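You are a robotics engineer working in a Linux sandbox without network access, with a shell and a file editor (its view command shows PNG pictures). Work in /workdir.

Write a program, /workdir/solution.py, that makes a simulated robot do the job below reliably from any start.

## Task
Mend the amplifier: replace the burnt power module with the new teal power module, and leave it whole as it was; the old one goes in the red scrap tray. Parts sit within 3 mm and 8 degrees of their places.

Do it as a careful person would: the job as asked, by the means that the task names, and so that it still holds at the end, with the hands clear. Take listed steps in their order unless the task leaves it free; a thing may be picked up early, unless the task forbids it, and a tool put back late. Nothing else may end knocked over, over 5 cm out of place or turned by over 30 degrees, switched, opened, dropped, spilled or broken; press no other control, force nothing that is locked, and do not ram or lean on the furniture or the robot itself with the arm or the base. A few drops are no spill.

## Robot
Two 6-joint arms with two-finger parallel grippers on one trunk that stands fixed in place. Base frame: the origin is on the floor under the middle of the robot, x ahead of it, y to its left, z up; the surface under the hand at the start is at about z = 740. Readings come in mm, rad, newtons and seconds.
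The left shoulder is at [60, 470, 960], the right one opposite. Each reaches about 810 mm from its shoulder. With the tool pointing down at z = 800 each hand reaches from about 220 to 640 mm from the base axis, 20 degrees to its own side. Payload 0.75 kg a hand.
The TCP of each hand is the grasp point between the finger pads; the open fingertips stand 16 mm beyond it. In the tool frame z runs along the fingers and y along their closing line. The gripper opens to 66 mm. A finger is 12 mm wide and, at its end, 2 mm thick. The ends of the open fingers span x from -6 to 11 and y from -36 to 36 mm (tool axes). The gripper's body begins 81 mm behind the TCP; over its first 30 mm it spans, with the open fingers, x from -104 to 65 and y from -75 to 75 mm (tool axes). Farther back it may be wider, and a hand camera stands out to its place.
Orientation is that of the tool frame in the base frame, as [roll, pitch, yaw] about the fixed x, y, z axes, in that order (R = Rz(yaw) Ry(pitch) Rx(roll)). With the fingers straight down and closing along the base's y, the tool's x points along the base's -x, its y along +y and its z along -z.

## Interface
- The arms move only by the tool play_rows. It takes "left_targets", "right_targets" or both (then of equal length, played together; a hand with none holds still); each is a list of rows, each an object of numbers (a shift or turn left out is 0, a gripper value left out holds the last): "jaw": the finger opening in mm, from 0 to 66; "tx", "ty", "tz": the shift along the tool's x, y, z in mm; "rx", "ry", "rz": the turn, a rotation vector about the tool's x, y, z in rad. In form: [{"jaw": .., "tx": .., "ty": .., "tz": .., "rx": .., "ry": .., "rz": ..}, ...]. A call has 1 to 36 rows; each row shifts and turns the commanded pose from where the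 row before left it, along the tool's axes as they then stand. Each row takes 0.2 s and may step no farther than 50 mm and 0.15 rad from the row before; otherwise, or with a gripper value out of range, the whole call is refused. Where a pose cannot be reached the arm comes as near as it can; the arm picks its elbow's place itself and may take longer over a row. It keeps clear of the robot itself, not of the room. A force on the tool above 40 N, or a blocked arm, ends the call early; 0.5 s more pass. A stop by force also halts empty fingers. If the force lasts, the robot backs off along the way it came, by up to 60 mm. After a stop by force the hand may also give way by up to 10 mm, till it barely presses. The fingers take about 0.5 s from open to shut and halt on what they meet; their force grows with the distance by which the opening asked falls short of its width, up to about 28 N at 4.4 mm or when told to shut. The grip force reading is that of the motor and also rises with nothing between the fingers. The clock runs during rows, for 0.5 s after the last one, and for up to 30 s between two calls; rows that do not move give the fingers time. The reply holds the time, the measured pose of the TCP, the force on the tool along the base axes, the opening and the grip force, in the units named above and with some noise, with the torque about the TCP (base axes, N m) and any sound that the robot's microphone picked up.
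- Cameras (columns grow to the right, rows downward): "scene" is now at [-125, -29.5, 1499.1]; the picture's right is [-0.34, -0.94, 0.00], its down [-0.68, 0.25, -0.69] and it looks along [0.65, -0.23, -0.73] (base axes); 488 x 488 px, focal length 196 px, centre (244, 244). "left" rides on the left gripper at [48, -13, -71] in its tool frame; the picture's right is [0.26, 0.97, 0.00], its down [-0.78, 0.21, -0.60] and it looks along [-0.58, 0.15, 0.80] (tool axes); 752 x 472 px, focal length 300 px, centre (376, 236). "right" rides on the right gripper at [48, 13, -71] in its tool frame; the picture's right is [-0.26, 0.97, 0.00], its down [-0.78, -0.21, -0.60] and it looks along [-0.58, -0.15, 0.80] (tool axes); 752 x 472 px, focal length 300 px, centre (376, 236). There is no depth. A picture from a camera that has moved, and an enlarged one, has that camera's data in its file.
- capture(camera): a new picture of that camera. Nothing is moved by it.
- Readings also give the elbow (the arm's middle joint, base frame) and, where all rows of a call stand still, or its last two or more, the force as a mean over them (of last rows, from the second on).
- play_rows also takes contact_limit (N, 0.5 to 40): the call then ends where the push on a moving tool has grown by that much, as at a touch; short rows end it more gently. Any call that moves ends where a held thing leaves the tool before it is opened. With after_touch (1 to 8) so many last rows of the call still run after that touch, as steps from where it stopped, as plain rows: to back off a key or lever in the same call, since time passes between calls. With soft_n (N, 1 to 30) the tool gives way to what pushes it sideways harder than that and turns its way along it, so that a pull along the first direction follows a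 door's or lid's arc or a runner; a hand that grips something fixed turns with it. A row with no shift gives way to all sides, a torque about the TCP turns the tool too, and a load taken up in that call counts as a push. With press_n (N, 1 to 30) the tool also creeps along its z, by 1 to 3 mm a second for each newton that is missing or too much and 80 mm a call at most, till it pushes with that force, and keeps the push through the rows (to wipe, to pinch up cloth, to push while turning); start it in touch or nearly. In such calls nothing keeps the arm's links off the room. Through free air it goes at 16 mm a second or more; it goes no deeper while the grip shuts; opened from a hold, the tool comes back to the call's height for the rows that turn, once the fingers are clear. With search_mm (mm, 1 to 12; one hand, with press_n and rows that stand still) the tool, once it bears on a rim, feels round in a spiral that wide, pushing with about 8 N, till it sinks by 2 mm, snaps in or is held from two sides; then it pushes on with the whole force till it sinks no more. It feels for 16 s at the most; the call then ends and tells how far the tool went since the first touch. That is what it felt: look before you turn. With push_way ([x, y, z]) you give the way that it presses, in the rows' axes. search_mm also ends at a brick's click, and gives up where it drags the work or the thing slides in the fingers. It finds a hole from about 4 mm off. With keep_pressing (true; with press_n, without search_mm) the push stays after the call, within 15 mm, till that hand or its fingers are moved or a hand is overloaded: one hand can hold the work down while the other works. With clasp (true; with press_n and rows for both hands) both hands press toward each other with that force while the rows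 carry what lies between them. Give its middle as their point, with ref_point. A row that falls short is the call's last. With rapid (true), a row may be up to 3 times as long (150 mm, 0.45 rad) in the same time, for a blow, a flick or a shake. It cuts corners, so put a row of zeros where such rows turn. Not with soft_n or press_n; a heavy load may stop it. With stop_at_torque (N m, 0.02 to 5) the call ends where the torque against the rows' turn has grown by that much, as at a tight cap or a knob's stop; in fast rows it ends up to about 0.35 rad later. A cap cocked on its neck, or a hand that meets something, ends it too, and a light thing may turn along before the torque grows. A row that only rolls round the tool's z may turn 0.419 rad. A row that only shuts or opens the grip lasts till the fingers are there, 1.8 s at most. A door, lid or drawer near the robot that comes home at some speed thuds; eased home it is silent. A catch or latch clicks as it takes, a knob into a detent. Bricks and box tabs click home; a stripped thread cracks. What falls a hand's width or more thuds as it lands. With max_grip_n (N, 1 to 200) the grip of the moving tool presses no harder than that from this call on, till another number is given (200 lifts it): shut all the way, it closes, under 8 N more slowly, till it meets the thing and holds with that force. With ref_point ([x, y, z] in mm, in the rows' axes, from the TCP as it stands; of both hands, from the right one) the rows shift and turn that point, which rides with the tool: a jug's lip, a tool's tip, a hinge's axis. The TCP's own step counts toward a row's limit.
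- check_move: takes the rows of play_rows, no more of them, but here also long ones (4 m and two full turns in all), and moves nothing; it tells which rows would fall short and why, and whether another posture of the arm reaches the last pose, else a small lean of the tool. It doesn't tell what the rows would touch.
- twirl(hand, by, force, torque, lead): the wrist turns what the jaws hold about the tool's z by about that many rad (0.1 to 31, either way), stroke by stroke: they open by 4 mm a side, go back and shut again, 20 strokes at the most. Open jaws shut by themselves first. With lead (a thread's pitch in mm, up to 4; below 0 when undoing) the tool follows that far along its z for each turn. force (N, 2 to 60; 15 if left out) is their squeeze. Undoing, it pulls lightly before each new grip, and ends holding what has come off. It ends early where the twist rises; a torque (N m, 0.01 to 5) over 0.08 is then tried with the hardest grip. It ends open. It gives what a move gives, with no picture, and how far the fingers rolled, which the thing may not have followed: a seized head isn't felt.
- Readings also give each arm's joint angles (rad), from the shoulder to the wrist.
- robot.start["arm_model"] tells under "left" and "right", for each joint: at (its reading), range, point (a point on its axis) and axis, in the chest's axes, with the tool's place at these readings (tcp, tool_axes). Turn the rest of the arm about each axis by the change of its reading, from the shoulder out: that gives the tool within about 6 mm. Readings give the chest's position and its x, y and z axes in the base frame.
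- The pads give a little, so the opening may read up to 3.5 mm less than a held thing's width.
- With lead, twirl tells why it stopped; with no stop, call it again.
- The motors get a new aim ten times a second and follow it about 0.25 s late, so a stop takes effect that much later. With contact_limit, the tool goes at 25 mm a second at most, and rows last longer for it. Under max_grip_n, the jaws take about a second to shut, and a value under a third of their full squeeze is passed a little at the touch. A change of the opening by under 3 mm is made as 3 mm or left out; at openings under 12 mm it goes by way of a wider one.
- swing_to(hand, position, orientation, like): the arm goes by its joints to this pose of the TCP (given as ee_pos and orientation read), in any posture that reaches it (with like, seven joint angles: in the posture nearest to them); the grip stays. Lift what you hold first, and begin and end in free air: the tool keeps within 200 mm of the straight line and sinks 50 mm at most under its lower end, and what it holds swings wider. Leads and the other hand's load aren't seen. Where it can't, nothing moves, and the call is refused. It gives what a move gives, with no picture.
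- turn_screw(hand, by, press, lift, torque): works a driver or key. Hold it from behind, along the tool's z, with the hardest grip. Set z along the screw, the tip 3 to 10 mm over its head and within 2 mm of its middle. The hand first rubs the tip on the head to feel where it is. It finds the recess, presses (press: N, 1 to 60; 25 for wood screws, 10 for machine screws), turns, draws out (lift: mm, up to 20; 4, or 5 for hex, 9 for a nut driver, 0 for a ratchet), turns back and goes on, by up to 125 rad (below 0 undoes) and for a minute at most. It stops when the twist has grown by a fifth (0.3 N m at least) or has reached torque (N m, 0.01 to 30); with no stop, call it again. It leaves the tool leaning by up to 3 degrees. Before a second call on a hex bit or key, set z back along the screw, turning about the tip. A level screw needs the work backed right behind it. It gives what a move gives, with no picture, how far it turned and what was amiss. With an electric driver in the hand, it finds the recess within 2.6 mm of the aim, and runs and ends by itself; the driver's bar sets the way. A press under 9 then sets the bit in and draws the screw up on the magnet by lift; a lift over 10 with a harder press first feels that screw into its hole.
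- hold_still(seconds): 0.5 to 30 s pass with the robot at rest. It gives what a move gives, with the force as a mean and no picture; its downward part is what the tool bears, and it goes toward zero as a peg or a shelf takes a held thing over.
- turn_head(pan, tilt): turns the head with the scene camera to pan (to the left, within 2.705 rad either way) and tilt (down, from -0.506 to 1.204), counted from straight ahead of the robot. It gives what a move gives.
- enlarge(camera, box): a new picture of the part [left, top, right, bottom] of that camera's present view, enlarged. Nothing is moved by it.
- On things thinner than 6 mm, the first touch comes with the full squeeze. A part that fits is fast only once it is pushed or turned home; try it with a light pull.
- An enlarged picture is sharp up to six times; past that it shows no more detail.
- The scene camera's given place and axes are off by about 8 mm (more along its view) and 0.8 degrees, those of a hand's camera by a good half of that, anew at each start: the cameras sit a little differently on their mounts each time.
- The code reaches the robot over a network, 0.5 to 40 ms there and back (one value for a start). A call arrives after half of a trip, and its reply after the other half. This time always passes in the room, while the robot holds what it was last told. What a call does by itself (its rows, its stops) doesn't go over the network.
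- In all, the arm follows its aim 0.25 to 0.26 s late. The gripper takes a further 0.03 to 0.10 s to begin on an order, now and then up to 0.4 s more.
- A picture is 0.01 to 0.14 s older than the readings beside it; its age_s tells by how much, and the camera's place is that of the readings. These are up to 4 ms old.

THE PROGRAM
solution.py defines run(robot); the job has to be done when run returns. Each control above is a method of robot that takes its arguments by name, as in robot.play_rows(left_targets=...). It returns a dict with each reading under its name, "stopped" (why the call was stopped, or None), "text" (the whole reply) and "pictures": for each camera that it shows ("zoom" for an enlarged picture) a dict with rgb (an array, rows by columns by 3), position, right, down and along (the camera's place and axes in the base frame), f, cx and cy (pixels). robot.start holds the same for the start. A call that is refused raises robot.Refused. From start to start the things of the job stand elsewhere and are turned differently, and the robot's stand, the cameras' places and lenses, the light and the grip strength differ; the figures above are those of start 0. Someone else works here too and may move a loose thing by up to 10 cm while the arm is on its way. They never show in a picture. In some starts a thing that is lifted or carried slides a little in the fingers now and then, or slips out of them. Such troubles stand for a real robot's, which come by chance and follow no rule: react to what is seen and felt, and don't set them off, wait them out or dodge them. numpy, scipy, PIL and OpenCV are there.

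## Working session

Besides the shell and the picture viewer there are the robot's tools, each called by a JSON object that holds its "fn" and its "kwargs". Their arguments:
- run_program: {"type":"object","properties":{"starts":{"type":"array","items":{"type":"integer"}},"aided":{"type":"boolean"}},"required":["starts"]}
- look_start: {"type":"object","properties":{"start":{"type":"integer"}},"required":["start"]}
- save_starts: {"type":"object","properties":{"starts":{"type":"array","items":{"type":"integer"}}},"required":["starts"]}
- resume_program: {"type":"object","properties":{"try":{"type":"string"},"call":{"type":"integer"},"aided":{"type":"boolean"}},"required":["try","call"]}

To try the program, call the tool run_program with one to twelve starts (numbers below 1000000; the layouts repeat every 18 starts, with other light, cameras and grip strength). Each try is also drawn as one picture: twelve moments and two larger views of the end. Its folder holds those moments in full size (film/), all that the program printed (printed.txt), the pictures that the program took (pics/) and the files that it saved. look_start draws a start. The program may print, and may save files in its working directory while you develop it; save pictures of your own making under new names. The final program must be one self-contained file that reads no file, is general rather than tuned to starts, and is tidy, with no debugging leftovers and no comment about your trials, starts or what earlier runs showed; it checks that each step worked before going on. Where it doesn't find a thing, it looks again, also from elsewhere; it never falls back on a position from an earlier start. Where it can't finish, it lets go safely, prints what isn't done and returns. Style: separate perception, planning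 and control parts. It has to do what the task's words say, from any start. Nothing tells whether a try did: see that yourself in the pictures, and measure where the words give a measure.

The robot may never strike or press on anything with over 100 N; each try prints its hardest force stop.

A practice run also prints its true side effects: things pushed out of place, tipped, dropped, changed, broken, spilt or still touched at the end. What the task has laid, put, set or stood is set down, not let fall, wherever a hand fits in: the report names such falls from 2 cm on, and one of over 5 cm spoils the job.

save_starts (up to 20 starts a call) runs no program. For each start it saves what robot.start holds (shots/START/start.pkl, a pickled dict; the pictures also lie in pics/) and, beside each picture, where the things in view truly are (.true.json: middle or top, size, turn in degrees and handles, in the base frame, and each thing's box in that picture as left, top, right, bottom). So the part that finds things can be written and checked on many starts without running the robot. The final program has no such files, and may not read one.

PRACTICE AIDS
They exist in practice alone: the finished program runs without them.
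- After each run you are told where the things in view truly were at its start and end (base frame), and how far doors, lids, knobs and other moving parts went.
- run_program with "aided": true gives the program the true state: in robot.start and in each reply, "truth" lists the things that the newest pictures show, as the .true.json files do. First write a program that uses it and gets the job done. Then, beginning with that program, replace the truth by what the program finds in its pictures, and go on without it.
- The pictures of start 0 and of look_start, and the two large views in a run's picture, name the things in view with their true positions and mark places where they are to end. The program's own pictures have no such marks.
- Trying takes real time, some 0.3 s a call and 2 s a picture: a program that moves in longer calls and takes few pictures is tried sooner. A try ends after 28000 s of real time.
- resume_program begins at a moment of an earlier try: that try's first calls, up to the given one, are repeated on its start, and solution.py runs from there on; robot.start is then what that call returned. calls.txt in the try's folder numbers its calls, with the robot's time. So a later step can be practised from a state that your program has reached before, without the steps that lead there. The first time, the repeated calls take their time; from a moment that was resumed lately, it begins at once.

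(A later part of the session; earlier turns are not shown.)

```bash
cd /workdir; cat src/60_arm.py src/70_hand.py
```

```text
# ---------------------------------------------------------------------------
# Control: one arm
# ---------------------------------------------------------------------------

SHOULDER = 1
SLACK = np.radians([0.08, 0, 0.15, 0.08, 0.08, 0.1])         # how far a moving joint trails its aim
SHOULDER_LAG = {1: np.radians([0.05, -0.4]), -1: np.radians([-1.5, -2.8])}   # likewise, near and far
SAG = np.radians([0, 0, -0.45, 0, 0.05, 0])
NEAR_AND_FAR = (290, 560)
STIFFNESS = np.array([200, 260, 330, 80, 100, 30]) * 1e3     # N mm / rad
FINE = spread((0.5, 0.5, 2.0), (0.7, 0.7, 0.4))              # how near a hand has to get to its goal
FAIR = spread((1.5, 1.5, 3), 1.0)


class Arm:
    """Moves a hand along straight lines. The joints are soft and stick, so each is aimed beyond
    its goal by the lag that it has shown when moving that way."""

    def __init__(self, robot, side):
        self.robot, self.side = robot, side
        self.chain = Chain(robot.start["arm_model"][side], np.round(robot.start["chest position"]))
        self.offsets = np.zeros(6)      # true joint angles less the read ones
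        self.way = np.ones(6)
        self.trim = {1: np.zeros(6), -1: np.zeros(6)}
        self.sounds = []
        self._note(robot.start)
        self.aim = self.angles.copy()

    def _note(self, reply):
        def reading(name):
            return np.array(reply[f"{self.side}_{name}"], float)

        self.read_pose = pose(reading("ee_pos"), Rotation.from_euler("xyz", reading("orientation")).as_rotvec())
        self.angles = reading("joint angles")[self.chain.moving]
        self.angles = self.angles_at(self.read_pose)
        self.opening, self.force = float(reading("gripper_width")), reading("contact_force")
        self.stopped = reply["stopped"]
        if reply.get("heard"):
            self.sounds.append(str(reply["heard"]))

    def angles_at(self, read_pose):
        angles = self.chain.solve(read_pose, self.angles)
        return self.angles if angles is None else angles

    @property
    def tool(self):
        return self.chain.forward(self.angles + self.offsets)[0]

    def _usual_lag(self, angles):
        reach = np.linalg.norm((self.chain.forward(angles)[0][:3, 3] - self.chain.points[SHOULDER])[:2])
        lag = SLACK * self.way + SAG
        lag[SHOULDER] = np.interp(reach, NEAR_AND_FAR, SHOULDER_LAG[self.way[SHOULDER]])
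        return lag

    def _aim_for(self, angles, before):
        change = angles - before
        self.way = np.where(np.abs(change) > 5e-4, np.sign(change), self.way)
        return angles + self._usual_lag(angles) + self.trim[self.way[SHOULDER]]

    def _learn(self, gain):
        seen = np.clip(self.aim - self.angles - self._usual_lag(self.angles), -0.04, 0.04)
        change = gain * (seen - self.trim[self.way[SHOULDER]])
        self.trim[self.way[SHOULDER]] += change
        self.trim[-self.way[SHOULDER]] += np.where(np.arange(6) == SHOULDER, 0, change)

    def _send(self, aims, rest=0):
        """Play these joint aims, one a row."""
        rows, here = [], self.chain.forward(self.aim)[0]
        for aim in aims:
            there = self.chain.forward(aim)[0]
            size = six(inverse(here) @ there)
            parts = int(max(np.linalg.norm(size[:3]) / 48, np.linalg.norm(size[3:]) / 0.145)) + 1
            for step in between(here, there, parts):
                rows.append(dict(zip(("tx", "ty", "tz", "rx", "ry", "rz"), six(inverse(here) @ step).tolist())))
                here = step
        rows += [{}] * rest
        for first in range(0, len(rows), 36):
            self._note(self.robot.play_rows(**{f"{self.side}_targets": rows[first:first + 36]}))
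            if self.stopped:
                self.aim = self.angles.copy()
                raise Trouble(self.stopped)
        self.aim = aims[-1]

    def anchor(self):
        """Make the commanded pose a known one; the hand has to be in free air."""
        goal = self.chain.forward(self.aim)[0]
        like = np.zeros(7)
        like[self.chain.moving] = self.aim
        self._note(self.robot.swing_to(
            hand=self.side, position=goal[:3, 3].tolist(), like=like.tolist(),
            orientation=Rotation.from_matrix(goal[:3, :3]).as_euler("xyz").tolist()))

    def glide(self, *goals, pace=30, free=True):
        """Go through these poses along straight lines, by `pace` mm a row."""
        aims, here, angles = [], self.tool, self.angles
        for goal in goals:
            size = gap(goal, here)
            count = int(max(np.linalg.norm(size[:3]), np.linalg.norm(size[3:]) * 250) / pace) + 1
            for step in between(here, goal, count):
                ahead = self.chain.solve(step, angles + self.offsets)
                if ahead is None:
                    raise Trouble("a pose is out of the arm's reach")
                aims.append(self._aim_for(ahead - self.offsets, angles))
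                angles = ahead - self.offsets
            here = goal
        self._send(aims, rest=1)
        if free:
            self._learn(0.7)

    def nudge(self, goal, within=FINE, free=True):
        """One small correction, which spares the shoulder a change of direction where it can."""
        tool, jacobian = self.chain.forward(self.angles + self.offsets)
        miss, jacobian = gap(goal, tool) / within, jacobian / within[:, None]
        change = np.linalg.solve(jacobian, miss)
        if change[SHOULDER] * self.way[SHOULDER] < 0:
            jacobian[:, SHOULDER] = 0
            without = np.linalg.lstsq(jacobian, miss, rcond=None)[0]
            if np.abs(miss - jacobian @ without).max() < 0.8:
                change = without
        self._send([self._aim_for(self.angles + change, self.angles)], rest=1)
        if free:
            self._learn(0.45)

    def settle(self, goal, within=FINE, tries=8):
        """Correct till the hand is at the goal; tells whether it got there."""
        for _ in range(tries):
            if self.is_at(goal, within):
                return True
            self.nudge(goal, within)
        return self.is_at(goal, within)

    def lean(self, goal, force):
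        """Aim at the goal and add a force straight up (down, if below 0) on what stops the hand."""
        tool, jacobian = self.chain.forward(self.angles + self.offsets)
        angles = self.angles + np.linalg.solve(jacobian, gap(goal, tool))
        heading = np.linalg.solve(jacobian, np.r_[EZ * 10 * np.sign(force), 0, 0, 0])
        self._send([self._aim_for(angles, angles - heading) + jacobian[2] * force / STIFFNESS], rest=1)

    def relax(self):
        """Stop pushing: the shoulder's friction then holds the hand where it is."""
        aims = [self._aim_for(self.angles, self.angles - way * 0.01 * np.eye(6)[SHOULDER]) for way in (-1, 1)]
        self._send([np.mean(aims, 0) - SLACK * self.way])

    def is_at(self, goal, within):
        return bool(np.all(np.abs(gap(goal, self.tool)) < within))

    def heard(self, sound):
        return any(sound in words for words in self.sounds)

    def jaws(self, opening):
        self._note(self.robot.play_rows(**{f"{self.side}_targets": [{"jaw": float(opening)}]}))


# ---------------------------------------------------------------------------
# Control: a hand with its camera and its load
# ---------------------------------------------------------------------------

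class Hand:
    def __init__(self, robot, side, room):
        self.arm = Arm(robot, side)
        self.eye = Eye(robot, self.arm)
        self.chain, self.room = self.arm.chain, room
        self.held = self.grasp = self.origin = None     # the held thing, how it is held and where it was taken
        self.grip = np.eye(4)       # the held thing's pose in the tool's frame

    @property
    def load(self):
        """The held thing's pose in the room."""
        return self.arm.tool @ self.grip

    @property
    def points(self):
        points = hand_points(round(self.arm.opening))
        return np.vstack([points, carry(self.grip, wire(self.held.corners, 20))]) if self.held else points

    def travel(self, goal):
        route = plan_route(self.room, self.chain, self.points, self.arm.tool, goal)
        if route is None:
            raise Trouble("there is no free way for the hand")
        self.arm.glide(*route)

    def first_reachable(self, places):
        """The first of these poses in which the held thing can be set down."""
        for at in places:
            tool = at @ inverse(self.grip)
            if (is_workable(self.room, self.chain, hand_points(self.grasp.opening), raised(tool, 4), 2)
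                    and plan_route(self.room, self.chain, self.points, self.arm.tool, raised(tool, 25)) is not None):
                return at
        raise Trouble(f"there is no place within reach for {self.held.name}")

    def look(self, thing, at=None):
        """A view in which all else that is known hides the thing; a close one if its pose is given."""
        view = self.eye.look(None if at is None else carry(at, 1.4 * thing.corners + np.sign(thing.corners) * 8))
        for other, there in self.room.poses.items():
            if other is not thing:
                view.hide(other, there)
        if self.held and self.held is not thing:
            view.hide(self.held, self.load)
        return view

    def calibrate_camera(self):
        views = []
        for opening in (30, 66):
            self.arm.jaws(opening)
            views.append((self.eye.look().picture, self.arm.opening))
        return self.eye.fit_mount(views)

    def calibrate_joints(self, thing, at, stations):
        """Look at a thing of known height from these poses in its frame; gives its pose."""
        sightings, height = [], at[2, 3]
        self.arm.offsets = np.zeros(6)
        for station in stations:
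            if is_workable(self.room, self.chain, self.points, at @ station, 10):
                self.travel(at @ station)
                seen = self.look(thing).spot(thing, at, slack=spread(4, 1) if sightings else spread(12, 2.5))
                if seen is not None:
                    sightings.append((self.arm.angles, inverse(self.arm.tool) @ seen))
                    self.arm.offsets, at, miss = fit_offsets(self.chain, sightings, height)
        if len(sightings) < 3 or miss > 4:
            self.arm.offsets = np.zeros(6)
            raise Trouble(f"{thing.name} was not seen at one place from several sides")
        return at

    def confirm(self, thing, mm=10, degrees=12, slack=None):
        """Take a close look at a thing that should be where it was."""
        was = self.room.poses[thing]
        at = self.look(thing, was).spot(thing, was, 0, slack)
        if at is not None:
            self.room.update(thing, at)
        if at is None or not is_near(at, was, mm, degrees):
            raise Trouble(f"{thing.name} is no longer seen where it was")
        return self.room.poses[thing]

    @property
    def is_holding(self):
        return self.held is not None and self.arm.opening > self.grasp.width - 6

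    def check_grip(self):
        """See how the held thing sits in the fingers; it may have slid towards their tips."""
        if not self.is_holding:
            raise Trouble(f"{self.held.name} has left the fingers")
        axes = np.abs(self.grip[:3, :3]).T
        play = spread(axes @ (2, 0.5, 2), axes @ (1, 4, 1))
        view, fits = self.look(self.held, self.load), []
        for slide in (0, 5, 10, 15):
            guess = self.arm.tool @ pose((0, 0, slide)) @ self.grip
            fits.append(view.locate(self.held, guess, play, 2 * play + spread(1, 1)))
            if fits[-1].share > CERTAIN:
                break
        fit = max(fits, key=lambda fit: fit.share)
        if fit.share < SURE:
            raise Trouble(f"{self.held.name} is not seen in the fingers")
        self.grip = inverse(self.arm.tool) @ fit.pose

    def close_on(self, thing, grasp):
        back = pose((0, 0, -HOVER))
        self.arm.jaws(grasp.opening)
        self.travel(self.room.poses[thing] @ grasp.tool @ back)
        goal = self.confirm(thing) @ grasp.tool
        self.arm.settle(goal @ back, FAIR)
        self.arm.glide(goal, pace=10)
        self.arm.settle(goal)
        at = self.confirm(thing, 5, 8)
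        self.arm.settle(at @ grasp.tool)
        self.grasp, self.grip = grasp, inverse(self.arm.tool) @ at
        self.arm.jaws(0)
        if not -4.5 < self.arm.opening - grasp.width < 2:
            raise Trouble(f"the fingers did not close on {thing.name}")
        self.held, self.origin = thing, self.room.poses.pop(thing)

    def drag(self, start, shift):
        """Slide a thing along under the shut fingertips."""
        self.arm.jaws(0)
        self.travel(raised(start, 20))
        self.arm.settle(raised(start, 20), FAIR)
        self.arm.glide(raised(start, 5), pace=6)
        for share in (0, 0, *np.linspace(0, 1, 9)):
            self.arm.lean(shifted(start, shift * share - EZ * 3), -5)
        self.arm.glide(raised(self.arm.tool, 25), pace=10)

    def unplug(self, limit=24):
        """Pull harder by degrees till the held thing comes loose."""
        start = self.arm.tool
        self.arm.sounds.clear()
        for force in range(3, limit + 1, 3):
            self.arm.lean(start, force)
            if self.arm.heard("pop") or self.arm.tool[2, 3] > start[2, 3] + 8:
                return
        raise Trouble(f"{self.held.name} does not come loose")

    def lift(self, start):
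        self.arm.glide(raised(start, 25), cruising(self.room, self.points, raised(start, 40)), pace=10)
        self.check_grip()

    def lower_onto(self, at):
        goal = at @ inverse(self.grip)
        self.arm.settle(raised(goal, 20), FAIR)
        self.arm.glide(raised(goal, 5), pace=6)
        for force in (2, 5, 8):
            self.arm.lean(goal, -force)
        if self.load[2, 3] > at[2, 3] + 9:
            raise Trouble(f"something lies under {self.held.name}")
        self.let_go()

    def set_down(self):
        """Lower the load right where it is till it rests on something, and let go."""
        start, drop = self.arm.tool, 0
        while start[2, 3] - self.arm.tool[2, 3] > drop - 5.5:
            drop += 3
            self.arm.lean(raised(start, -drop), -2)
        self.let_go()

    def push_home(self, seat):
        """Feed the held thing down into its seat: steer till it has entered, and press harder while
        it does not move. Tells whether it went in."""
        self.arm.sounds.clear()
        force, steer, height = 1, np.zeros(3), self.load[2, 3] - seat[2, 3]
        while force < (32 if height < self.held.entry - 3 else 20):
            self.arm.lean(shifted(seat, steer + EZ * max(height - 3, 0)) @ inverse(self.grip), -force)
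            if self.arm.heard("snap"):
                return True
            off = (self.load - seat)[:3, 3]
            force, height = force + 3 * (height - off[2] < 0.8), off[2]
            if height > self.held.entry - 3:
                steer[:2] = np.clip(steer[:2] - 0.7 * off[:2], -3, 3)
        return force >= 32

    def let_go(self):
        self.arm.relax()
        self.room.poses[self.held], self.held = self.load, None
        self.back_off()

    def back_off(self):
        self.arm.jaws(self.grasp.opening)
        self.grasp = None
        self.arm.glide(self.arm.tool @ pose((0, 0, -HOVER)), pace=12)
```

```bash
cd /workdir; cat src/80_job.py
```

```text
# ---------------------------------------------------------------------------
# Control: the job
# ---------------------------------------------------------------------------

ROUNDS = 12     # of looking and acting, for each step
UNMOVED = spread(0.4, 0.1)      # how far the case may seem to be from where it was just measured
LEFT_REST = pointing_down((280, 300, 1000), 0)
LEFT_LOOKOUTS = [pointing_down(place, 0) for place in ((330, 300, 900), (330, 200, 940))]
RIGHT_LOOKOUTS = [pointing_down(place, 0) for place in ((300, -480, 920), (330, -400, 900))]
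SURVEY = [pointing_down(place, yaw) for place, yaw in (((290, -250, 980), 20), ((380, -480, 960), 90), ((300, -470, 960), 0))]
# Tool poses in the amplifier's frame, from which each arm's joints are calibrated
RIGHT_STATIONS = [pointing_down((-100, 10, 110), 0), pointing_down((-60, -90, 100), 45),
                  pointing_down((0, -140, 100), 90), pointing_down((0, -50, 70), 90)]
LEFT_STATIONS = [pointing_down((-30, 100, 100), -70), pointing_down((-10, 70, 60), -90, -15),
                 pointing_down((-75, 40, 80), -10), pointing_down((-10, 90, 60), -90, -30)]
# The left hand's shut fingertips on the transformer; the two hands lean away from each other
BRACE = pointing_down((0, 46, -18.3), -90, -42) @ pose((-8.4, 0, -16.6))
BRACE_WAIT = shifted(BRACE, (0, 70, 80))
UNPLUGGING = grasp_of(OLD, OLD.holds[0], flip=180, lean=15, spare=14)


class Job:
    """Each step looks, and tells if its goal is met; if not, it acts once."""

    def __init__(self, robot):
        self.robot, self.room, self.head = robot, Room(), Head(robot)
        self.left, self.right = Hand(robot, "left", self.room), Hand(robot, "right", self.room)
        self.snapped = set()
        self.setbacks = 0       # in the present step; they make the hand look from other sides
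        self.braced = None      # the case as the left hand sees it, while that hand is at it
        self.steps = [("find the amplifier", self.get_ready),
                      ("take off the lid", lambda: self.set_aside(LID)),
                      ("take off the heat sink", lambda: self.set_aside(SINK)),
                      ("put the burnt module in the scrap tray", self.scrap),
                      ("fit the new module", lambda: self.fit(NEW)),
                      ("refit the heat sink", lambda: self.fit(SINK)),
                      ("refit the lid", lambda: self.fit(LID))]

    def run(self):
        while self.steps and self.persist(*self.steps[0]):
            self.steps.pop(0)
        self.persist("draw the hands back", self.withdraw)
        print("Not done: " + "; ".join(name for name, _ in self.steps) if self.steps else "The amplifier is mended.")

    def persist(self, name, step):
        troubled, self.setbacks = False, 0
        for _ in range(ROUNDS):
            try:
                if troubled:
                    self.recover()
                troubled = False
                if step():
                    return True
            except (Trouble, self.robot.Refused) as trouble:
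                print(f"{name}: {trouble}")
                troubled, self.setbacks = True, self.setbacks + 1
        return False

    # Steps

    def get_ready(self):
        for hand, rest in ((self.left, LEFT_REST), (self.right, RIGHT_LOOKOUTS[0])):
            hand.arm.anchor()
            hand.arm.glide(rest)
        view = self.head.look()
        rough = next((at for at in view.places(LID) if at[2, 3] > RIM), None)
        self.calibrate_camera(self.right, RIGHT_LOOKOUTS)
        if rough is None:
            raise Trouble("the amplifier is not seen")
        self.room.poses.update({LID: rough, CASE: rough @ inverse(LID.seated(np.eye(4)))})
        self.room.update(LID, self.right.calibrate_joints(LID, rough, self.varied(RIGHT_STATIONS)))
        case = self.room.poses[CASE]
        self.room.poses.update({part: part.seated(case) for part in (SINK, OLD)})
        self.head.correct(rough, self.room.poses[LID])
        view.place = self.head.place
        self.head.map_mat(view)
        for thing in (CASE, LID):
            view.hide(thing, self.room.poses[thing])
        for thing in (TRAY, NEW, CARRIER):
            for at in itertools.islice(view.places(thing), 1):
                self.room.poses[thing] = at
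                view.hide(thing, at)
        foot = view.backdrop(((case[0, 3] + 70, -540), (case[0, 3] + 380, 240)))
        if foot:
            self.room.add_backdrop(*foot)
        return True

    def set_aside(self, part):
        self.observe(part)
        if self.room.is_aside(part):
            return True
        self.pick(part)
        self.park()

    def scrap(self):
        hand, room = self.right, self.room
        case = room.poses[CASE]
        if room.is_home(OLD):
            self.prepare_brace()
        self.observe(OLD)
        if not room.is_home(OLD):
            self.end_brace()
            self.look_round(OLD)
            if TRAY in room.poses and room.is_in(OLD, TRAY):
                return True
        elif self.braced is None or not is_near(case, room.poses[CASE], 6, 4):
            raise Trouble("the amplifier has been moved")
        self.pick(OLD)
        floor = raised(self.observe(TRAY), -TRAY_DEPTH)
        at = hand.first_reachable(resting_on(floor @ flat(0, 0, 0, k * np.pi / 4), hand.grasp) for k in (0, -1, -2, 1))
        hand.travel(raised(at, 45) @ inverse(hand.grip))
        hand.check_grip()
        hand.confirm(TRAY)
        hand.lower_onto(at)

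    def fit(self, part):
        if part in self.snapped:
            self.observe(part)
            if self.room.is_home(part, 2.5, 4):
                return True
            self.snapped.remove(part)
        ready = part is not LID or self.room.is_aside(LID)
        if ready:
            self.gauge_case(part)
        self.observe(part)
        if part is NEW:
            self.look_round(part)
        self.pick(part)
        seat = plan_seat(self.room, self.right.chain, part, self.right.grasp)
        if ready and seat is not None:
            self.seat(part, seat)
        else:
            self.park()

    def withdraw(self):
        self.recover()
        self.right.travel(RIGHT_LOOKOUTS[0])
        return True

    # Looking

    def varied(self, stations):
        """After a setback, the same stations a little to one side."""
        angle = 2.4 * self.setbacks
        return [shifted(station, np.array([np.cos(angle), np.sin(angle), 1]) * 15 * (angle > 0)) for station in stations]

    def calibrate_camera(self, hand, lookouts):
        for lookout in lookouts:
            hand.travel(lookout)
            if hand.calibrate_camera():
                return
        raise Trouble("the fingers are not seen")

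    def guesses(self, thing):
        """Where to look for a thing: where it was, where the head sees it, where the hand sees it from above."""
        if thing in self.room.poses:
            yield self.room.poses[thing]
        self.right.travel(RIGHT_LOOKOUTS[0])
        yield from self.head.look().places(thing)
        for station in SURVEY:
            self.right.travel(station)
            yield from self.right.look(thing).places(thing)

    def observe(self, thing):
        """Go and measure where a thing is."""
        hand, room = self.right, self.room
        if thing in PARTS and thing is not LID and room.is_home(thing):
            self.observe(CASE)
            with contextlib.suppress(Trouble):
                return hand.confirm(thing)
        for guess in self.guesses(thing):
            at = self.measure(thing, guess)
            if at is not None:
                room.update(thing, twin_near(at, guess))
                return room.poses[thing]
        raise Trouble(f"{thing.name} is not found")

    def measure(self, thing, guess):
        """Look round a guessed pose, from up to three sides; gives the thing's pose or None."""
        hand, views, fits = self.right, [], []
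        lodgings = [thing.seated(self.room.poses[CASE]) @ lie for lie in thing.lodgings]
        viewpoints = collections.deque(plan_viewpoints(self.room, hand.chain, hand.points, guess, 10 + thing.half[1] / 2))
        viewpoints.rotate(-(self.setbacks // 2) * (thing in PARTS))
        for viewpoint in itertools.islice(viewpoints, 3):
            hand.travel(viewpoint)
            views.append(hand.look(thing))
            found = views[-1].fits_round(thing, guess, lodgings=lodgings)
            if found and is_plain(found[0], guess):
                return found[0].pose
            fits += found[:3]
        return agreed_pose(thing, views, fits)

    def look_round(self, thing):
        """Note where the thing's neighbours are now."""
        here = self.room.poses[thing]
        for other in (TRAY, CARRIER):
            was = self.room.poses.get(other, flat(*here[:2, 3], other.levels[0]))
            if np.linalg.norm((was - here)[:2, 3]) < 120 + other.half[1]:
                at = self.right.look(other).spot(other, was)
                if at is not None and not is_near(at, was, 10, 5):
                    self.room.update(other, level(at))

    def gauge_case(self, part):
        """A part in the hand hides much of the case, so measure that beforehand; for the lid,
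        which hides it all, from where the hand will then be."""
        hand, case = self.right, self.observe(CASE)
        if part is LID:
            grasp = plan_grasp(self.room, hand.chain, LID)
            seat = plan_seat(self.room, hand.chain, LID, grasp)
            if seat is not None:
                hand.travel(raised(case @ seat @ grasp.tool, 12))
                hand.confirm(CASE, slack=UNMOVED)

    # Handling

    def pick(self, part):
        hand, plugged = self.right, self.room.is_home(part)
        try:
            grasp = UNPLUGGING if self.braced is not None else plan_grasp(self.room, hand.chain, part)
        except Trouble:
            if not plugged:
                hand.drag(*plan_drag(self.room, hand.chain, part))
            raise
        hand.close_on(part, grasp)
        start = hand.arm.tool
        if self.braced is not None:
            self.brace()
            hand.unplug(57)
            self.end_brace()
        elif plugged:
            hand.unplug()
        hand.lift(start)

    def park(self):
        """Set the held part down on bare mat, or else where it was taken."""
        hand = self.right
        self.head.map_mat(self.head.look())
        places = plan_parking(self.room, hand.chain, hand.held, hand.grasp, self.head.grid, self.head.bare)
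        at = hand.first_reachable(itertools.chain(places, [hand.origin]))
        hand.travel(raised(at, 25) @ inverse(hand.grip))
        hand.check_grip()
        hand.lower_onto(at)

    def seat(self, part, seat):
        hand, room = self.right, self.room

        def goal(above):
            return raised(room.poses[CASE] @ seat, part.entry + above) @ inverse(hand.grip)

        for _ in range(2):
            hand.travel(goal(25))
            for above, within in ((20, FAIR), (8, FINE)):
                hand.arm.glide(goal(above), pace=8)
                hand.arm.settle(goal(above), within)
                hand.check_grip()
                if part is not LID and above > 10:
                    hand.confirm(CASE, slack=UNMOVED)
            hand.arm.settle(goal(7))
            if hand.push_home(room.poses[CASE] @ seat):
                self.snapped.add(part)
                return hand.let_go()
            hand.arm.relax()
            hand.unplug()
        raise Trouble(f"{part.name} does not go home")

    def prepare_brace(self):
        self.right.travel(RIGHT_LOOKOUTS[0])
        self.calibrate_camera(self.left, LEFT_LOOKOUTS)
        self.braced = self.left.calibrate_joints(CASE, self.room.poses[CASE], self.varied(LEFT_STATIONS))
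        self.left.arm.glide(self.braced @ BRACE_WAIT)
        self.left.arm.jaws(0)

    def brace(self):
        arm, goal = self.left.arm, self.braced @ BRACE
        arm.glide(raised(goal, 30), pace=15)
        arm.settle(raised(goal, 30), FAIR)
        arm.glide(raised(goal, 5), pace=6)
        for force in (2, 6, 12, 18):
            arm.lean(goal, -force)
        if abs(arm.tool[2, 3] - goal[2, 3]) > 9:
            raise Trouble("the left hand does not find the transformer")

    def end_brace(self):
        if self.braced is not None:
            arm = self.left.arm
            arm.relax()
            arm.glide(raised(arm.tool, 25), self.braced @ BRACE_WAIT, pace=15)
            arm.glide(LEFT_REST)
            self.braced = None

    def recover(self):
        """Get both hands empty and into free air."""
        hand = self.right
        if hand.is_holding and is_near(hand.load, hand.held.seated(self.room.poses[CASE]), 8, 8):
            hand.let_go()
        self.end_brace()
        if hand.is_holding:
            hand.arm.glide(cruising(self.room, hand.points, hand.arm.tool), pace=10)
            hand.arm.anchor()
            with contextlib.suppress(Trouble):
                self.park()
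        if hand.is_holding:
            hand.set_down()
        elif hand.held:
            self.room.poses[hand.held] = flat(*hand.load[:2, 3], hand.held.levels[0], yaw_of(hand.load))
            hand.held = None
        if hand.grasp:
            hand.back_off()
        hand.arm.glide(cruising(self.room, hand.points, hand.arm.tool))
        hand.arm.anchor()
        hand.arm.jaws(66)


def run(robot):
    Job(robot).run()
```

```bash
cd /workdir; cat src/35_things.py src/40_view.py src/45_cameras.py; cat dev/harness.py
```

```text
TABLE, RIM = 740.0, 800.0       # heights of the table and of the open case
PALE = (0.18, 0.17, 0.09)       # the tint of white and grey things


def tipped(axis, degrees, middle=-6.7):
    """A thing turned about a point of its z axis; by default, the middle of a module's body."""
    return flat(0, 0, middle) @ pose(turn=axis * np.radians(degrees)) @ flat(0, 0, -middle)


@dataclasses.dataclass(frozen=True, eq=False)
class Hold:
    """Where fingers from above can take a thing that lies in a certain way."""
    yaw: float              # 90 closes across the thing, 0 along it
    width: float
    height: float           # of the finger pads
    lie: np.ndarray = dataclasses.field(default_factory=pose)


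@dataclasses.dataclass(frozen=True, eq=False)
class Thing:
    """What a thing looks like and how it is handled. Its x runs across it, its y along it."""
    name: str
    shape: Shape
    half: tuple             # of its outline from above
    height: float           # of its origin above what it stands on
    boxes: tuple            # its body, as (low, high) corners
    tints: tuple = ()       # log(red / green) and log(blue / green) less the mat's, and their spread
    fallen: Shape = None    # how a module looks from the side or from below
    seat: tuple = None      # where its origin belongs in the case
    entry: float = 0.0      # how far above that it first meets its seat
    holds: tuple = ()       # the first is the one in which it is seated
    lodgings: tuple = ()    # poses, from its seat, in which it sticks if it slides off

    def solids(self):
        return [block(np.add(low, 0.6), np.subtract(high, 0.6)) for low, high in self.boxes]

    def corners(self):
        return np.vstack([corners(*box) for box in self.boxes])

    @property
    def is_module(self):
        return self.fallen is not None

    @property
    def levels(self):
        """The heights at which its origin is looked for: on the table and at its seat."""
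        heights = [TABLE + self.height] + ([RIM + self.seat[2]] if self.seat else [])
        return heights if np.ptp(heights) > 20 else heights[:1]

    def shape_from(self, eye):
        """The shape that it shows to a camera at this place in its frame."""
        return self.fallen if self.is_module and unit(eye)[2] < 0.35 else self.shape

    def seated(self, case, above=0.0):
        return case @ flat(*np.add(self.seat, EZ * above))


def open_box(half_x, half_y, depth, wall, floor):
    low, high = np.array([-half_x, -half_y, -depth]), np.array([half_x, half_y, 0])
    return ((low, (half_x, half_y, floor - depth)), (low, (wall - half_x, half_y, 0)), (low, (half_x, wall - half_y, 0)),
            ((half_x - wall, -half_y, -depth), high), ((-half_x, half_y - wall, -depth), high))


MODULE = dict(half=(16, 22), height=20.3, boxes=(BODY, PLUG), seat=(0, -28, -27.4), entry=8, holds=(
    Hold(90, 32, -6), Hold(0, 44, -6),
    *(Hold(*how, tipped(EY, 180)) for how in ((0, 44, 0), (90, 32, 0), (0, 24, 8.5))),
    *(Hold(*how, tipped(EY, side)) for how in ((0, 44, -6), (90, 13, 7)) for side in (90, -90)),
    *(Hold(90, 32, -6, tipped(EX, side)) for side in (90, -90))))
NEW = Thing("the new module", new_module_shape(), tints=(PALE, (-0.8, 0.15, 0.4)), fallen=fallen_module_shape(TEAL), **MODULE)
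OLD = Thing("the burnt module", old_module_shape(), tints=(PALE, (0.42, -0.02, 0.2)), fallen=fallen_module_shape(ANY), **MODULE)
SINK = Thing("the heat sink", sink_shape(), (20, 38), 0, (((-20, -38, 0), (20, 38, 4)), ((-20, -23, 0), (20, 23, 20))),
             ((*PALE[:2], 0.2),), seat=(0, -28, -27.6), entry=10,
             holds=(Hold(90, 40, 12.5), Hold(0, 46, 15), *(Hold(0, 46, 24, tipped(EY, side, 14)) for side in (90, -90))),
             lodgings=(flat(0, -28, 15.5) @ tipped(EX, -24, 0),     # on the rim; then between the module and a wall
                       *(flat(s * x, 0, z) @ tipped(EY, s * lean, 0)
                         for x, z, lean in ((27.7, -10.2, 39), (35, -2.4, 90)) for s in (-1, 1))))
LID = Thing("the lid", lid_shape(), (60, 88), 8.4, (((-60, -88, -8.4), (60, 88, 0)), ((-7, -36, 0), (7, 36, 24))),
            ((0.05, 0.32, 0.1),), seat=(0, 0, 2.0), entry=6, holds=(Hold(90, 14, 12.5),))
CASE = Thing("the amplifier", case_shape(), (60, 88), 60, (
    *open_box(60, 88, 60, 3, 10),
    ((-42, 30, -50), (42, 77, -19)), ((-73, -80, -45), (-60, 80, -15)),                     # transformer, knobs
    ((-3, -62, -50), (3, -56, -28)), ((-3, 0, -50), (3, 6, -28)), ((-7, -43, -50), (7, -13, -40))))     # posts, socket
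TRAY_DEPTH = 22
TRAY = Thing("the scrap tray", tray_shape(), (50, 60), 26, open_box(50, 60, 26, 5, 4), ((1.3, 0, 0.4),))
CARRIER = Thing("the carrier", carrier_shape(), (28, 35), 12, (((-28, -35, -12), (28, 35, 0)),), (PALE,))


# ---------------------------------------------------------------------------
# Perception: finding things
# ---------------------------------------------------------------------------

CELL = 2.5                  # of top views
PAPER = (0.2, 0.12, 0.11)   # its tint
LIKELY, SURE, CERTAIN = 0.45, 0.7, 0.88     # shares of a model's edges that are seen
SKIN = skin_shape()
BENCH = ((200, -630), (660, 170))           # where things may lie
# Ways to lie: the pose from an upright guess, how far that may be off, and how far the fit may stray
UPRIGHT = [(np.eye(4), spread((5, 5, 4), (1.5, 1.5, 5)), spread((15, 15, 12), (3, 3, 15)))]
LEANING = [(np.eye(4), spread(3, (15, 20, 10)), spread((10, 10, 6), 30))]
LODGED = spread((2, 6, 2), (3, 4, 4)), spread((6, 15, 6), 10)
FALLEN = [(flat(0, 0, 0, np.radians(yaw)) @ tipped(axis, degrees), spread(5, 8), spread(12, 15))
          for axis, degrees, yaws in ((EY, 180, 45), (EY, 90, 360), (EX, 90, 360)) for yaw in range(0, yaws, 45)]


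def tints(rgb):
    log = np.log(rgb + 8.0)
    return log[..., [0, 2]] - log[..., 1:2]


def mat_tint(picture):
    """The commonest tint of a picture's lighter parts."""
    green = picture.plain[..., 1]
    values = tints(picture.plain)[green > 0.6 * np.percentile(green, 80)]
    counts, reds, blues = np.histogram2d(*values.T, bins=60, range=[(-0.7, 0.5), (-0.9, 0.3)])
    red, blue = np.unravel_index(cv2.GaussianBlur(counts, (0, 0), 1).argmax(), counts.shape)
    return np.median(values[np.abs(values - (reds[red], blues[blue])).max(1) < 0.07], 0)


@functools.lru_cache(maxsize=None)
def outline_kernel(half_x, half_y, yaw):
    """Rewards the inside of a turned rectangle and punishes a band round it."""
    reach = int((np.hypot(half_x, half_y) + 12) / CELL)
    x, y = np.mgrid[-reach:reach + 1, -reach:reach + 1] * CELL
    out = np.maximum(abs(x * np.cos(yaw) + y * np.sin(yaw)) - half_x, abs(y * np.cos(yaw) - x * np.sin(yaw)) - half_y)
    inside, band = out < 0, (out > 1) & (out < 10)
    return (inside / inside.sum() - band / band.sum()).astype(np.float32)


class View:
    """A picture, its camera's pose in the room, the mat's tint in it, and what hides parts of it."""

    def __init__(self, picture, place, mat, screens=()):
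        self.picture, self.place, self.mat, self.screens = picture, place, mat, list(screens)

    def hide(self, thing, at):
        self.screens.append((thing.solids, inverse(self.place) @ at))

    def locate(self, thing, guess, slack, trust=None):
        """Fit a thing near a guessed pose in the room, which may be off by `slack`."""
        prior = inverse(self.place) @ guess
        pixels = self.picture.f * slack[0] / max(np.linalg.norm(prior[:3, 3]), 50)
        blur = int(np.clip(round(pixels / 4), 2, 6))
        trust = 2 * slack if trust is None else trust
        shape = thing.shape_from(inverse(prior)[:3, 3])
        fit = search(self.picture, shape, prior @ scatter(slack, 2500), trust, self.screens, blur)
        fit.pose = self.place @ fit.seen
        if thing.is_module and not self.has_colour(thing, fit.seen):
            fit.share = 0.0
        in_view = fit.count / max(1, len(shape.visible(fit.seen)))
        fit.sure = fit.share > SURE and in_view > 0.2
        fit.clear = fit.sure and in_view > 0.45
        fit.certain = fit.clear and fit.share > CERTAIN
        fit.rank = fit.share + fit.sure + fit.clear * (1.2 if shape is thing.fallen else 1)
        return fit

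    def has_colour(self, module, seen):
        """Tells the modules apart: the burnt one is brown all over, the new one nowhere."""
        pixels = self.picture.project(carry(seen, SKIN.visible(seen, self.screens)[:, 0]))
        colours = tints(sample(self.picture.plain, pixels)) - self.mat
        return 2 * np.sum((colours[:, 0] - colours[:, 1] > 0.17) == (module is OLD)) > len(pixels)

    def top_view(self, height, area):
        """A grid over an area of a level plane: its points, their tints, and which of them are in view."""
        (x0, y0), (x1, y1) = area
        x, y = np.mgrid[x0:x1:CELL, y0:y1:CELL]
        points = np.stack([x, y, np.full_like(x, height)], -1)
        local = carry(inverse(self.place), points)
        pixels = self.picture.project(local)
        seen = self.picture.inside(pixels, 1) & (local[..., 2] > 10)
        for solids, at in self.screens:
            for solid in solids:
                seen &= ~solid.hides(inverse(at)[:3, 3], carry(inverse(at), local).reshape(-1, 3)).reshape(seen.shape)
        colours = sample(cv2.GaussianBlur(self.picture.plain, (0, 0), 0.8), pixels)
        glaring = (colours[..., :1] > 245) & (colours[..., 1:2] > 200)
        return points, np.where(glaring, PALE[:2], tints(colours) - self.mat), seen

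    def candidates(self, thing, height, area, count):
        """Level poses at which the colours match the thing's outline, the likeliest first."""
        border = np.hypot(*thing.half) + 10
        points, colours, seen = self.top_view(height, (np.subtract(area[0], border), np.add(area[1], border)))
        likes = [np.exp(-0.5 * (np.linalg.norm(colours - tint[:2], axis=-1) / tint[2]) ** 4) for tint in thing.tints]
        like = np.max(likes, 0) if likes else np.linalg.norm(colours, axis=-1) > 0.15
        like = np.where(seen, like, 0.3).astype(np.float32)
        yaws = np.radians(np.arange(-90, 90, 7.5))
        scores = np.array([cv2.filter2D(like, -1, outline_kernel(*thing.half, yaw)) for yaw in yaws])
        best = scores.max(0) * np.all((points[..., :2] > area[0]) & (points[..., :2] < area[1]), -1)
        for _ in range(count):
            cell = np.unravel_index(best.argmax(), best.shape)
            if best[cell] < 0.25:
                return
            yield flat(*points[cell], yaws[scores[(slice(None), *cell)].argmax()])
            best[np.linalg.norm(points - points[cell], axis=-1) < 1.5 * min(thing.half)] = 0

    def fits_at(self, thing, way, height, area):
        """Fits of the thing, lying in this way at this height; they end with one that is certain."""
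        for guess in self.candidates(thing, height, area, 5):
            fit = max((self.locate(thing, guess @ lie, *how) for lie, *how in way), key=lambda fit: fit.rank)
            fit.level = height
            if abs(fit.pose[2, 3] - height) < 0.08 * np.linalg.norm(fit.seen[:3, 3]) + 10 and fit.share > LIKELY:
                yield fit
                if fit.certain:
                    return

    def sightings(self, thing, area):
        """Fits of the thing in this area, the best first. The burnt module's underside can pass for its label."""
        fits = []
        for way in [UPRIGHT] + [LEANING] * bool(thing.seat) + [FALLEN] * thing.is_module:
            if not any(fit.certain for fit in fits) or (way is FALLEN and thing is OLD):
                fits += [fit for height in thing.levels for fit in self.fits_at(thing, way, height, area)]
        return sorted(fits, key=lambda fit: -fit.rank)

    def places(self, thing):
        """Rough places of the thing anywhere on the bench, with the height taken as known."""
        eye = self.place[:3, 3]
        for fit in self.sightings(thing, BENCH)[:3]:
            ray = fit.pose[:3, 3] - eye
            yield flat(*(eye + ray * (fit.level - eye[2]) / ray[2]), wrap(yaw_of(fit.pose), np.pi))

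    def fits_round(self, thing, guess, reach=140, slack=None, lodgings=()):
        """Sure fits of the thing, the best first: at the guessed pose, else round it and where it may have lodged."""
        if slack is None:
            slack = spread(3, (1.5, 1.5, 3)) if thing.seat else spread((3, 3, 0.7), (0.25, 0.25, 3))
        fits = [self.locate(thing, guess, slack, 3 * slack)]
        if reach and not fits[0].certain:
            fits += self.sightings(thing, (guess[:2, 3] - reach, guess[:2, 3] + reach))
            fits += [self.locate(thing, at, *LODGED) for at in lodgings]
        return sorted((fit for fit in fits if fit.sure), key=lambda fit: -fit.rank)

    def spot(self, thing, guess, reach=140, slack=None):
        """The thing's pose, at the guessed place or round it; None if it is not seen."""
        return next((twin_near(fit.pose, guess) for fit in self.fits_round(thing, guess, reach, slack)), None)

    def bare_mat(self):
        """A grid over the bench: where it shows bare mat, and where the dark grey robot is in the way."""
        points, colours, seen = self.top_view(TABLE, BENCH)
        colours = cv2.medianBlur(colours.astype(np.float32), 3)
        bare = seen & (np.linalg.norm(colours, axis=-1) < 0.13)
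        light = sample(self.picture.plain[..., 1], self.picture.project(carry(inverse(self.place), points)))
        robot = (np.linalg.norm(colours - PALE[:2], axis=-1) < 0.12) & (light < 0.65 * np.median(light[bare]))
        robot = cv2.morphologyEx(robot.astype(np.uint8), cv2.MORPH_OPEN, np.ones((3, 3)))
        return points, bare, cv2.dilate(robot, np.ones((9, 9))) > 0

    def backdrop(self, area):
        """The two ends of the foot of a large pale thing that stands behind the work, if there is one."""
        points, colours, seen = self.top_view(TABLE, area)
        pale = seen & (np.linalg.norm(colours - PAPER[:2], axis=-1) < PAPER[2])
        _, labels, stats, _ = cv2.connectedComponentsWithStats(pale.astype(np.uint8))
        far = [k for k in np.unique(labels[-12:]) if k and stats[k, cv2.CC_STAT_WIDTH] * CELL > 120]
        if not far:
            return None
        cells = points[np.isin(labels, far)][:, :2]
        hull = ConvexHull(cells)
        ends = cells[hull.simplices[hull.equations[:, 0] < -0.8]]
        lengths = np.linalg.norm(ends[:, 0] - ends[:, 1], axis=1)
        if not len(ends) or lengths.max() < 60:
            return None
        first, last = sorted(ends[lengths.argmax()], key=lambda end: end[1])
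        along = unit(last - first)
        front = cells[(cells - first) @ (along[1], -along[0]) < 25]
        return first + along * ((front - first) @ along).min(), first + along * ((front - first) @ along).max()


def is_plain(fit, guess):
    """Whether one view is enough: the fit is clear, and two of certain, level and as expected."""
    return fit.clear and sum(map(int, (fit.certain, tilt_of(fit.pose) < 0.08, is_near(fit.pose, guess, 15, 10)))) >= 2


def agreed_pose(thing, views, fits):
    """Of these fits, the pose that the views bear out best; None unless two of them do."""
    best, most = None, 0
    for fit in fits:
        checks = [view.locate(thing, fit.pose, spread(2, 2)) for view in views]
        checks = [check for check in checks if check.sure and is_near(check.pose, fit.pose, 5, 7)]
        support = sum(check.rank for check in checks)
        if len(checks) > 1 and any(check.clear for check in checks) and support > most:
            best, most = fit.pose, support
    return best
# ---------------------------------------------------------------------------
# Perception: the cameras
# ---------------------------------------------------------------------------

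def frame_round(lens, points):
    """The box of the picture that holds these points, or None if it is nearly the whole."""
    pixels = np.clip(lens.project(points), 0, lens.size)
    part = max((np.ptp(pixels, axis=0) / lens.size).max(), 0.2)
    if part > 0.8:
        return None
    half = part * lens.size / 2
    middle = np.clip((pixels.min(0) + pixels.max(0)) / 2, half, lens.size - half)
    return [int(round(v)) for v in (*(middle - half), *(middle + half))]


class Camera:
    def __init__(self, robot, name):
        self.robot, self.name = robot, name
        self.lens = Picture(robot.start["pictures"][name])

    def picture(self, place, points=None):
        """A new picture; enlarged round these points in the room, if any are given."""
        box = None if points is None else frame_round(self.lens, carry(inverse(place), points))
        if box is None:
            return Picture(self.robot.capture(camera=self.name)["pictures"][self.name])
        return Picture(self.robot.enlarge(camera=self.name, box=box)["pictures"]["zoom"])


class Head(Camera):
    """The scene camera: it sees the whole bench, but roughly."""

    def __init__(self, robot):
        super().__init__(robot, "scene")
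        self.place = self.lens.pose
        self.grid, self.bare = None, False

    def look(self):
        (x0, y0), (x1, y1) = BENCH
        picture = self.picture(self.place, corners((x0 - 20, y0 - 10, TABLE), (x1 + 20, y1 + 10, TABLE)))
        return View(picture, self.place, mat_tint(picture))

    def map_mat(self, view):
        """Note where the mat is bare; what the robot hides stays as it was last seen."""
        self.grid, bare, hidden = view.bare_mat()
        self.bare = bare | (hidden & self.bare)

    def correct(self, seen, true):
        self.place = shifted(self.place, (true - seen)[:3, 3] * (1, 1, 0))


class Eye(Camera):
    """The camera on a hand. Its place on the hand is measured on the fingers' outlines."""

    def __init__(self, robot, arm):
        super().__init__(robot, arm.side)
        self.arm = arm
        self.mount = inverse(arm.read_pose) @ self.lens.pose
        self.mat = mat_tint(self.lens)

    def look(self, points=None):
        place = self.arm.tool @ self.mount
        fingers = (finger_solids(round(self.arm.opening)), inverse(self.mount))
        return View(self.picture(place, points), place, self.mat, [fingers])

    def fit_mount(self, views):
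        """Takes (picture, opening) pairs; tells whether the fingers were seen in them."""
        given, views = inverse(self.mount), [(picture, finger_shape(opening)) for picture, opening in views]
        rough = search(*views[-1], given @ scatter(spread(5, 0.3), 4000), spread(10, 0.5), blur=5)
        fit = refine(views, rough.seen, given, spread(4, 0.3), reaches=(5, 3, 3, 2))
        if fit.share > SURE:
            self.mount = inverse(fit.seen)
        return fit.share > SURE


def fit_offsets(chain, sightings, height):
    """From sightings (read angles, pose in the tool's frame) of one thing that lies level at a
    known height: the joints' offsets, the thing's pose, and the worst miss in mm.
    A sighting that does not go with the others is left out."""
    def misses(x):
        gaps = [gap(flat(x[6], x[7], height, x[8]), chain.forward(angles + x[:6])[0] @ seen) for angles, seen in sightings]
        return np.r_[(np.array(gaps) / spread(0.6, 0.2)).ravel(), x[:6] / np.radians([0.3, 1.5, 2, 3, 3, 3])]

    first = chain.forward(sightings[0][0])[0] @ sightings[0][1]
    start = np.r_[np.zeros(6), first[:2, 3], yaw_of(first)]
    best = least_squares(misses, start, loss="soft_l1", f_scale=2.0, x_scale=[0.01] * 6 + [1, 1, 0.01])
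    miss = 0.6 * np.abs(best.fun[:-6]).max()
    if miss > 2 and len(sightings) > 3:
        subsets = itertools.combinations(sightings, len(sightings) - 1)
        return min((fit_offsets(chain, subset, height) for subset in subsets), key=lambda fit: fit[2])
    return best.x[:6], flat(best.x[6], best.x[7], height, best.x[8]), miss




# ======================= development harness (not part of the program) =======================
import os, pickle, time, traceback
np.set_printoptions(precision=1, suppress=True, linewidth=220, floatmode="fixed")
class Tape:
    """Records all replies; can replay the first calls of an earlier try."""
    def __init__(s, robot, source=None, upto=10**9):
        s.robot, s.n, s.tape, s.source, s.upto, s.truth = robot, 0, [], source, upto, {}
        s.Refused = robot.Refused if robot else type("Refused", (Exception,), {})
        if source: s.old = pickle.load(open(source + "/tape.pkl", "rb"))
        s.start = s.dress(s.old[0], 0) if source else robot.start
        s.keep("start", {}, s.start)
    def dress(s, rec, n):
        r = dict(rec[2]); r["pictures"] = {k: {**v, "rgb": cv2.imdecode(v["png"], 1)} for k, v in r.get("pictures", {}).items()}; return r
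    def keep(s, name, kw, r):
        q = dict(r); q["pictures"] = {k: {**{a: b for a, b in v.items() if a != "rgb"}, "png": v["png"] if "png" in v else cv2.imencode(".png", np.ascontiguousarray(v["rgb"]))[1]} for k, v in (r.get("pictures") or {}).items()}
        s.tape.append((name, kw, q))
        for t in r.get("truth") or []:
            if "centre" in t: s.truth[t["name"]] = (s.n, t)
    def __getattr__(s, name):
        def call(**kw):
            s.n += 1
            if s.source and s.n <= s.upto:
                if s.n >= len(s.old): raise SystemExit("end of tape")
                if s.old[s.n][0] != name: raise SystemExit(f"tape differs at {s.n}: {s.old[s.n][0]} / {name}")
                if "refused" in s.old[s.n][2]: s.tape.append(s.old[s.n]); raise s.Refused(s.old[s.n][2]["refused"])
                r = s.dress(s.old[s.n], s.n)
            else:
                try: r = getattr(s.robot, name)(**kw)
                except s.Refused as e:
                    s.tape.append((name, kw, {"refused": str(e)})); raise
            s.keep(name, kw, r); return r
        return call
TRUE = {"the lid": "amplifier lid", "the amplifier": "amplifier", "the new module": "teal power module", "the burnt module": "burnt power module",
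        "the heat sink": "heat sink", "the scrap tray": "red scrap tray", "the carrier": "module carrier"}
def _p(T): return "[%.1f %.1f %.1f y%.1f t%.1f]" % (*T[:3, 3], np.degrees(yaw_of(T)), np.degrees(tilt_of(T)))
def _t(T): return _p(T @ DOWN)
def _d(v): v = np.array(v); v[3:] = np.degrees(v[3:]); return " ".join("%.1f" % x for x in v)
def _f(v):
    if isinstance(v, Thing): return v.name[4:]
    if isinstance(v, np.ndarray) and v.shape == (4, 4): return _p(v) if v[2, 2] > 0 else "T" + _t(v)
    if isinstance(v, Grasp): return f"grasp{_t(v.tool)} w{v.width} o{v.opening} {v.fits_case}"
    if isinstance(v, (int, float, bool, str, np.floating, np.bool_, type(None))): return str(v)
    return "."
class Dbg: depth = 0; out = None; tape = None; job = None; hook = None
def log(*a): print("%4d" % Dbg.tape.n, " " * Dbg.depth + " ".join(map(str, a)), file=Dbg.out)
def _wrap(owner, name, after=None, enter=True):
    fn = owner[name] if isinstance(owner, dict) else getattr(owner, name)
    def w(*a, **k):
        if enter: log(name, *[x for x in map(_f, a) if x != "."]); Dbg.depth += 1
        try: r = fn(*a, **k)
        except Exception as e:
            if not getattr(e, "told", 0): log("!!", name, repr(e)[:300]); e.told = 1
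            raise
        finally: Dbg.depth -= enter
        if after: after(r, *a, **k)
        return r
    if isinstance(owner, dict): owner[name] = w
    else: setattr(owner, name, w)
def _arm(tag):
    def after(r, arm, goal=None, *a, **k):
        goal = a[-1] if tag == "glide" and a else goal
        log(arm.side[0], tag, *([a[0]] if tag == "lean" else []), _t(arm.tool), "miss", _d(gap(goal, arm.tool)) if isinstance(goal, np.ndarray) else "", "F", arm.force.round().astype(int), "w", arm.opening, *([r] if r is not None else []), *(arm.sounds[-1:] if tag == "lean" else []))
    return after
def _truth(thing):
    n, t = Dbg.tape.truth.get(TRUE[thing.name], (None, None))
    return "" if t is None or n != Dbg.tape.n else "true(%.0f %.0f %.0f y%.0f t%.0f)" % (*t["centre"], wrap(t["yaw"] + 90, 180), t["tilt"])
_said = set()
def print(*a, file=None):
    import builtins
    if file: return builtins.print(*a, file=file)
    if a not in _said: builtins.print(*a)
    _said.add(a)
def install():
    for n in ("glide", "settle", "lean", "jaws"): _wrap(Arm, n, _arm(n), False)
    for n, v in list(vars(Job).items()):
        if callable(v) and n not in ("__init__", "run", "guesses", "measure", "varied"): _wrap(Job, n)
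    for n, v in list(vars(Hand).items()):
        if callable(v) and n not in ("__init__", "look", "travel", "check_grip", "confirm", "first_reachable"): _wrap(Hand, n)
    _wrap(Hand, "check_grip", lambda r, h: log("grip", _d(six(h.grasp.tool @ h.grip)), "load", _p(h.load), _truth(h.held)), False)
    _wrap(Hand, "confirm", None, False)
    def loc(r, v, thing, *a, **k): v.best = max(getattr(v, "best", (0, 0)), (round(r.share, 2), r.count)); v.fits = getattr(v, "fits", []) + [(thing, r)]
    _wrap(View, "locate", loc, False)
    def spot(r, v, thing, *a, **k):
        log("spot", _f(thing), _f(r), v.best, len(v.fits), _truth(thing)); v.best = (0, 0)
        if Dbg.hook: Dbg.hook(v, thing, r)
    _wrap(View, "fits_round", lambda r, *a, **k: spot(r[0].pose if r else None, *a, **k), False)
    g = globals()
    _wrap(g, "agreed_pose", lambda r, t, v, f: log("spot", _f(t), "AGREED", _f(r), len(f)), False)
    _wrap(g, "plan_grasp", lambda r, *a: log(_f(r)), False)
    _wrap(g, "fit_offsets", lambda r, *a: log("offsets", np.degrees(r[0]), _p(r[1]), "miss %.1f" % r[2]), False)
_run = run
def run(robot, source=None, upto=10**9, out="log.txt"):
    source, upto = (source, upto) if source else globals().get("RESUME", (None, 0))
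    Dbg.out = open(out, "w", buffering=1); Dbg.tape = Tape(robot, source, upto); install()
    try:
        Dbg.job = Job(Dbg.tape); Dbg.job.run()
    except Exception:
        log(traceback.format_exc()); print(traceback.format_exc()[-400:])
    finally:
        if robot: pickle.dump(Dbg.tape.tape, open("tape.pkl", "wb"))
        log("cpu", time.process_time())
```

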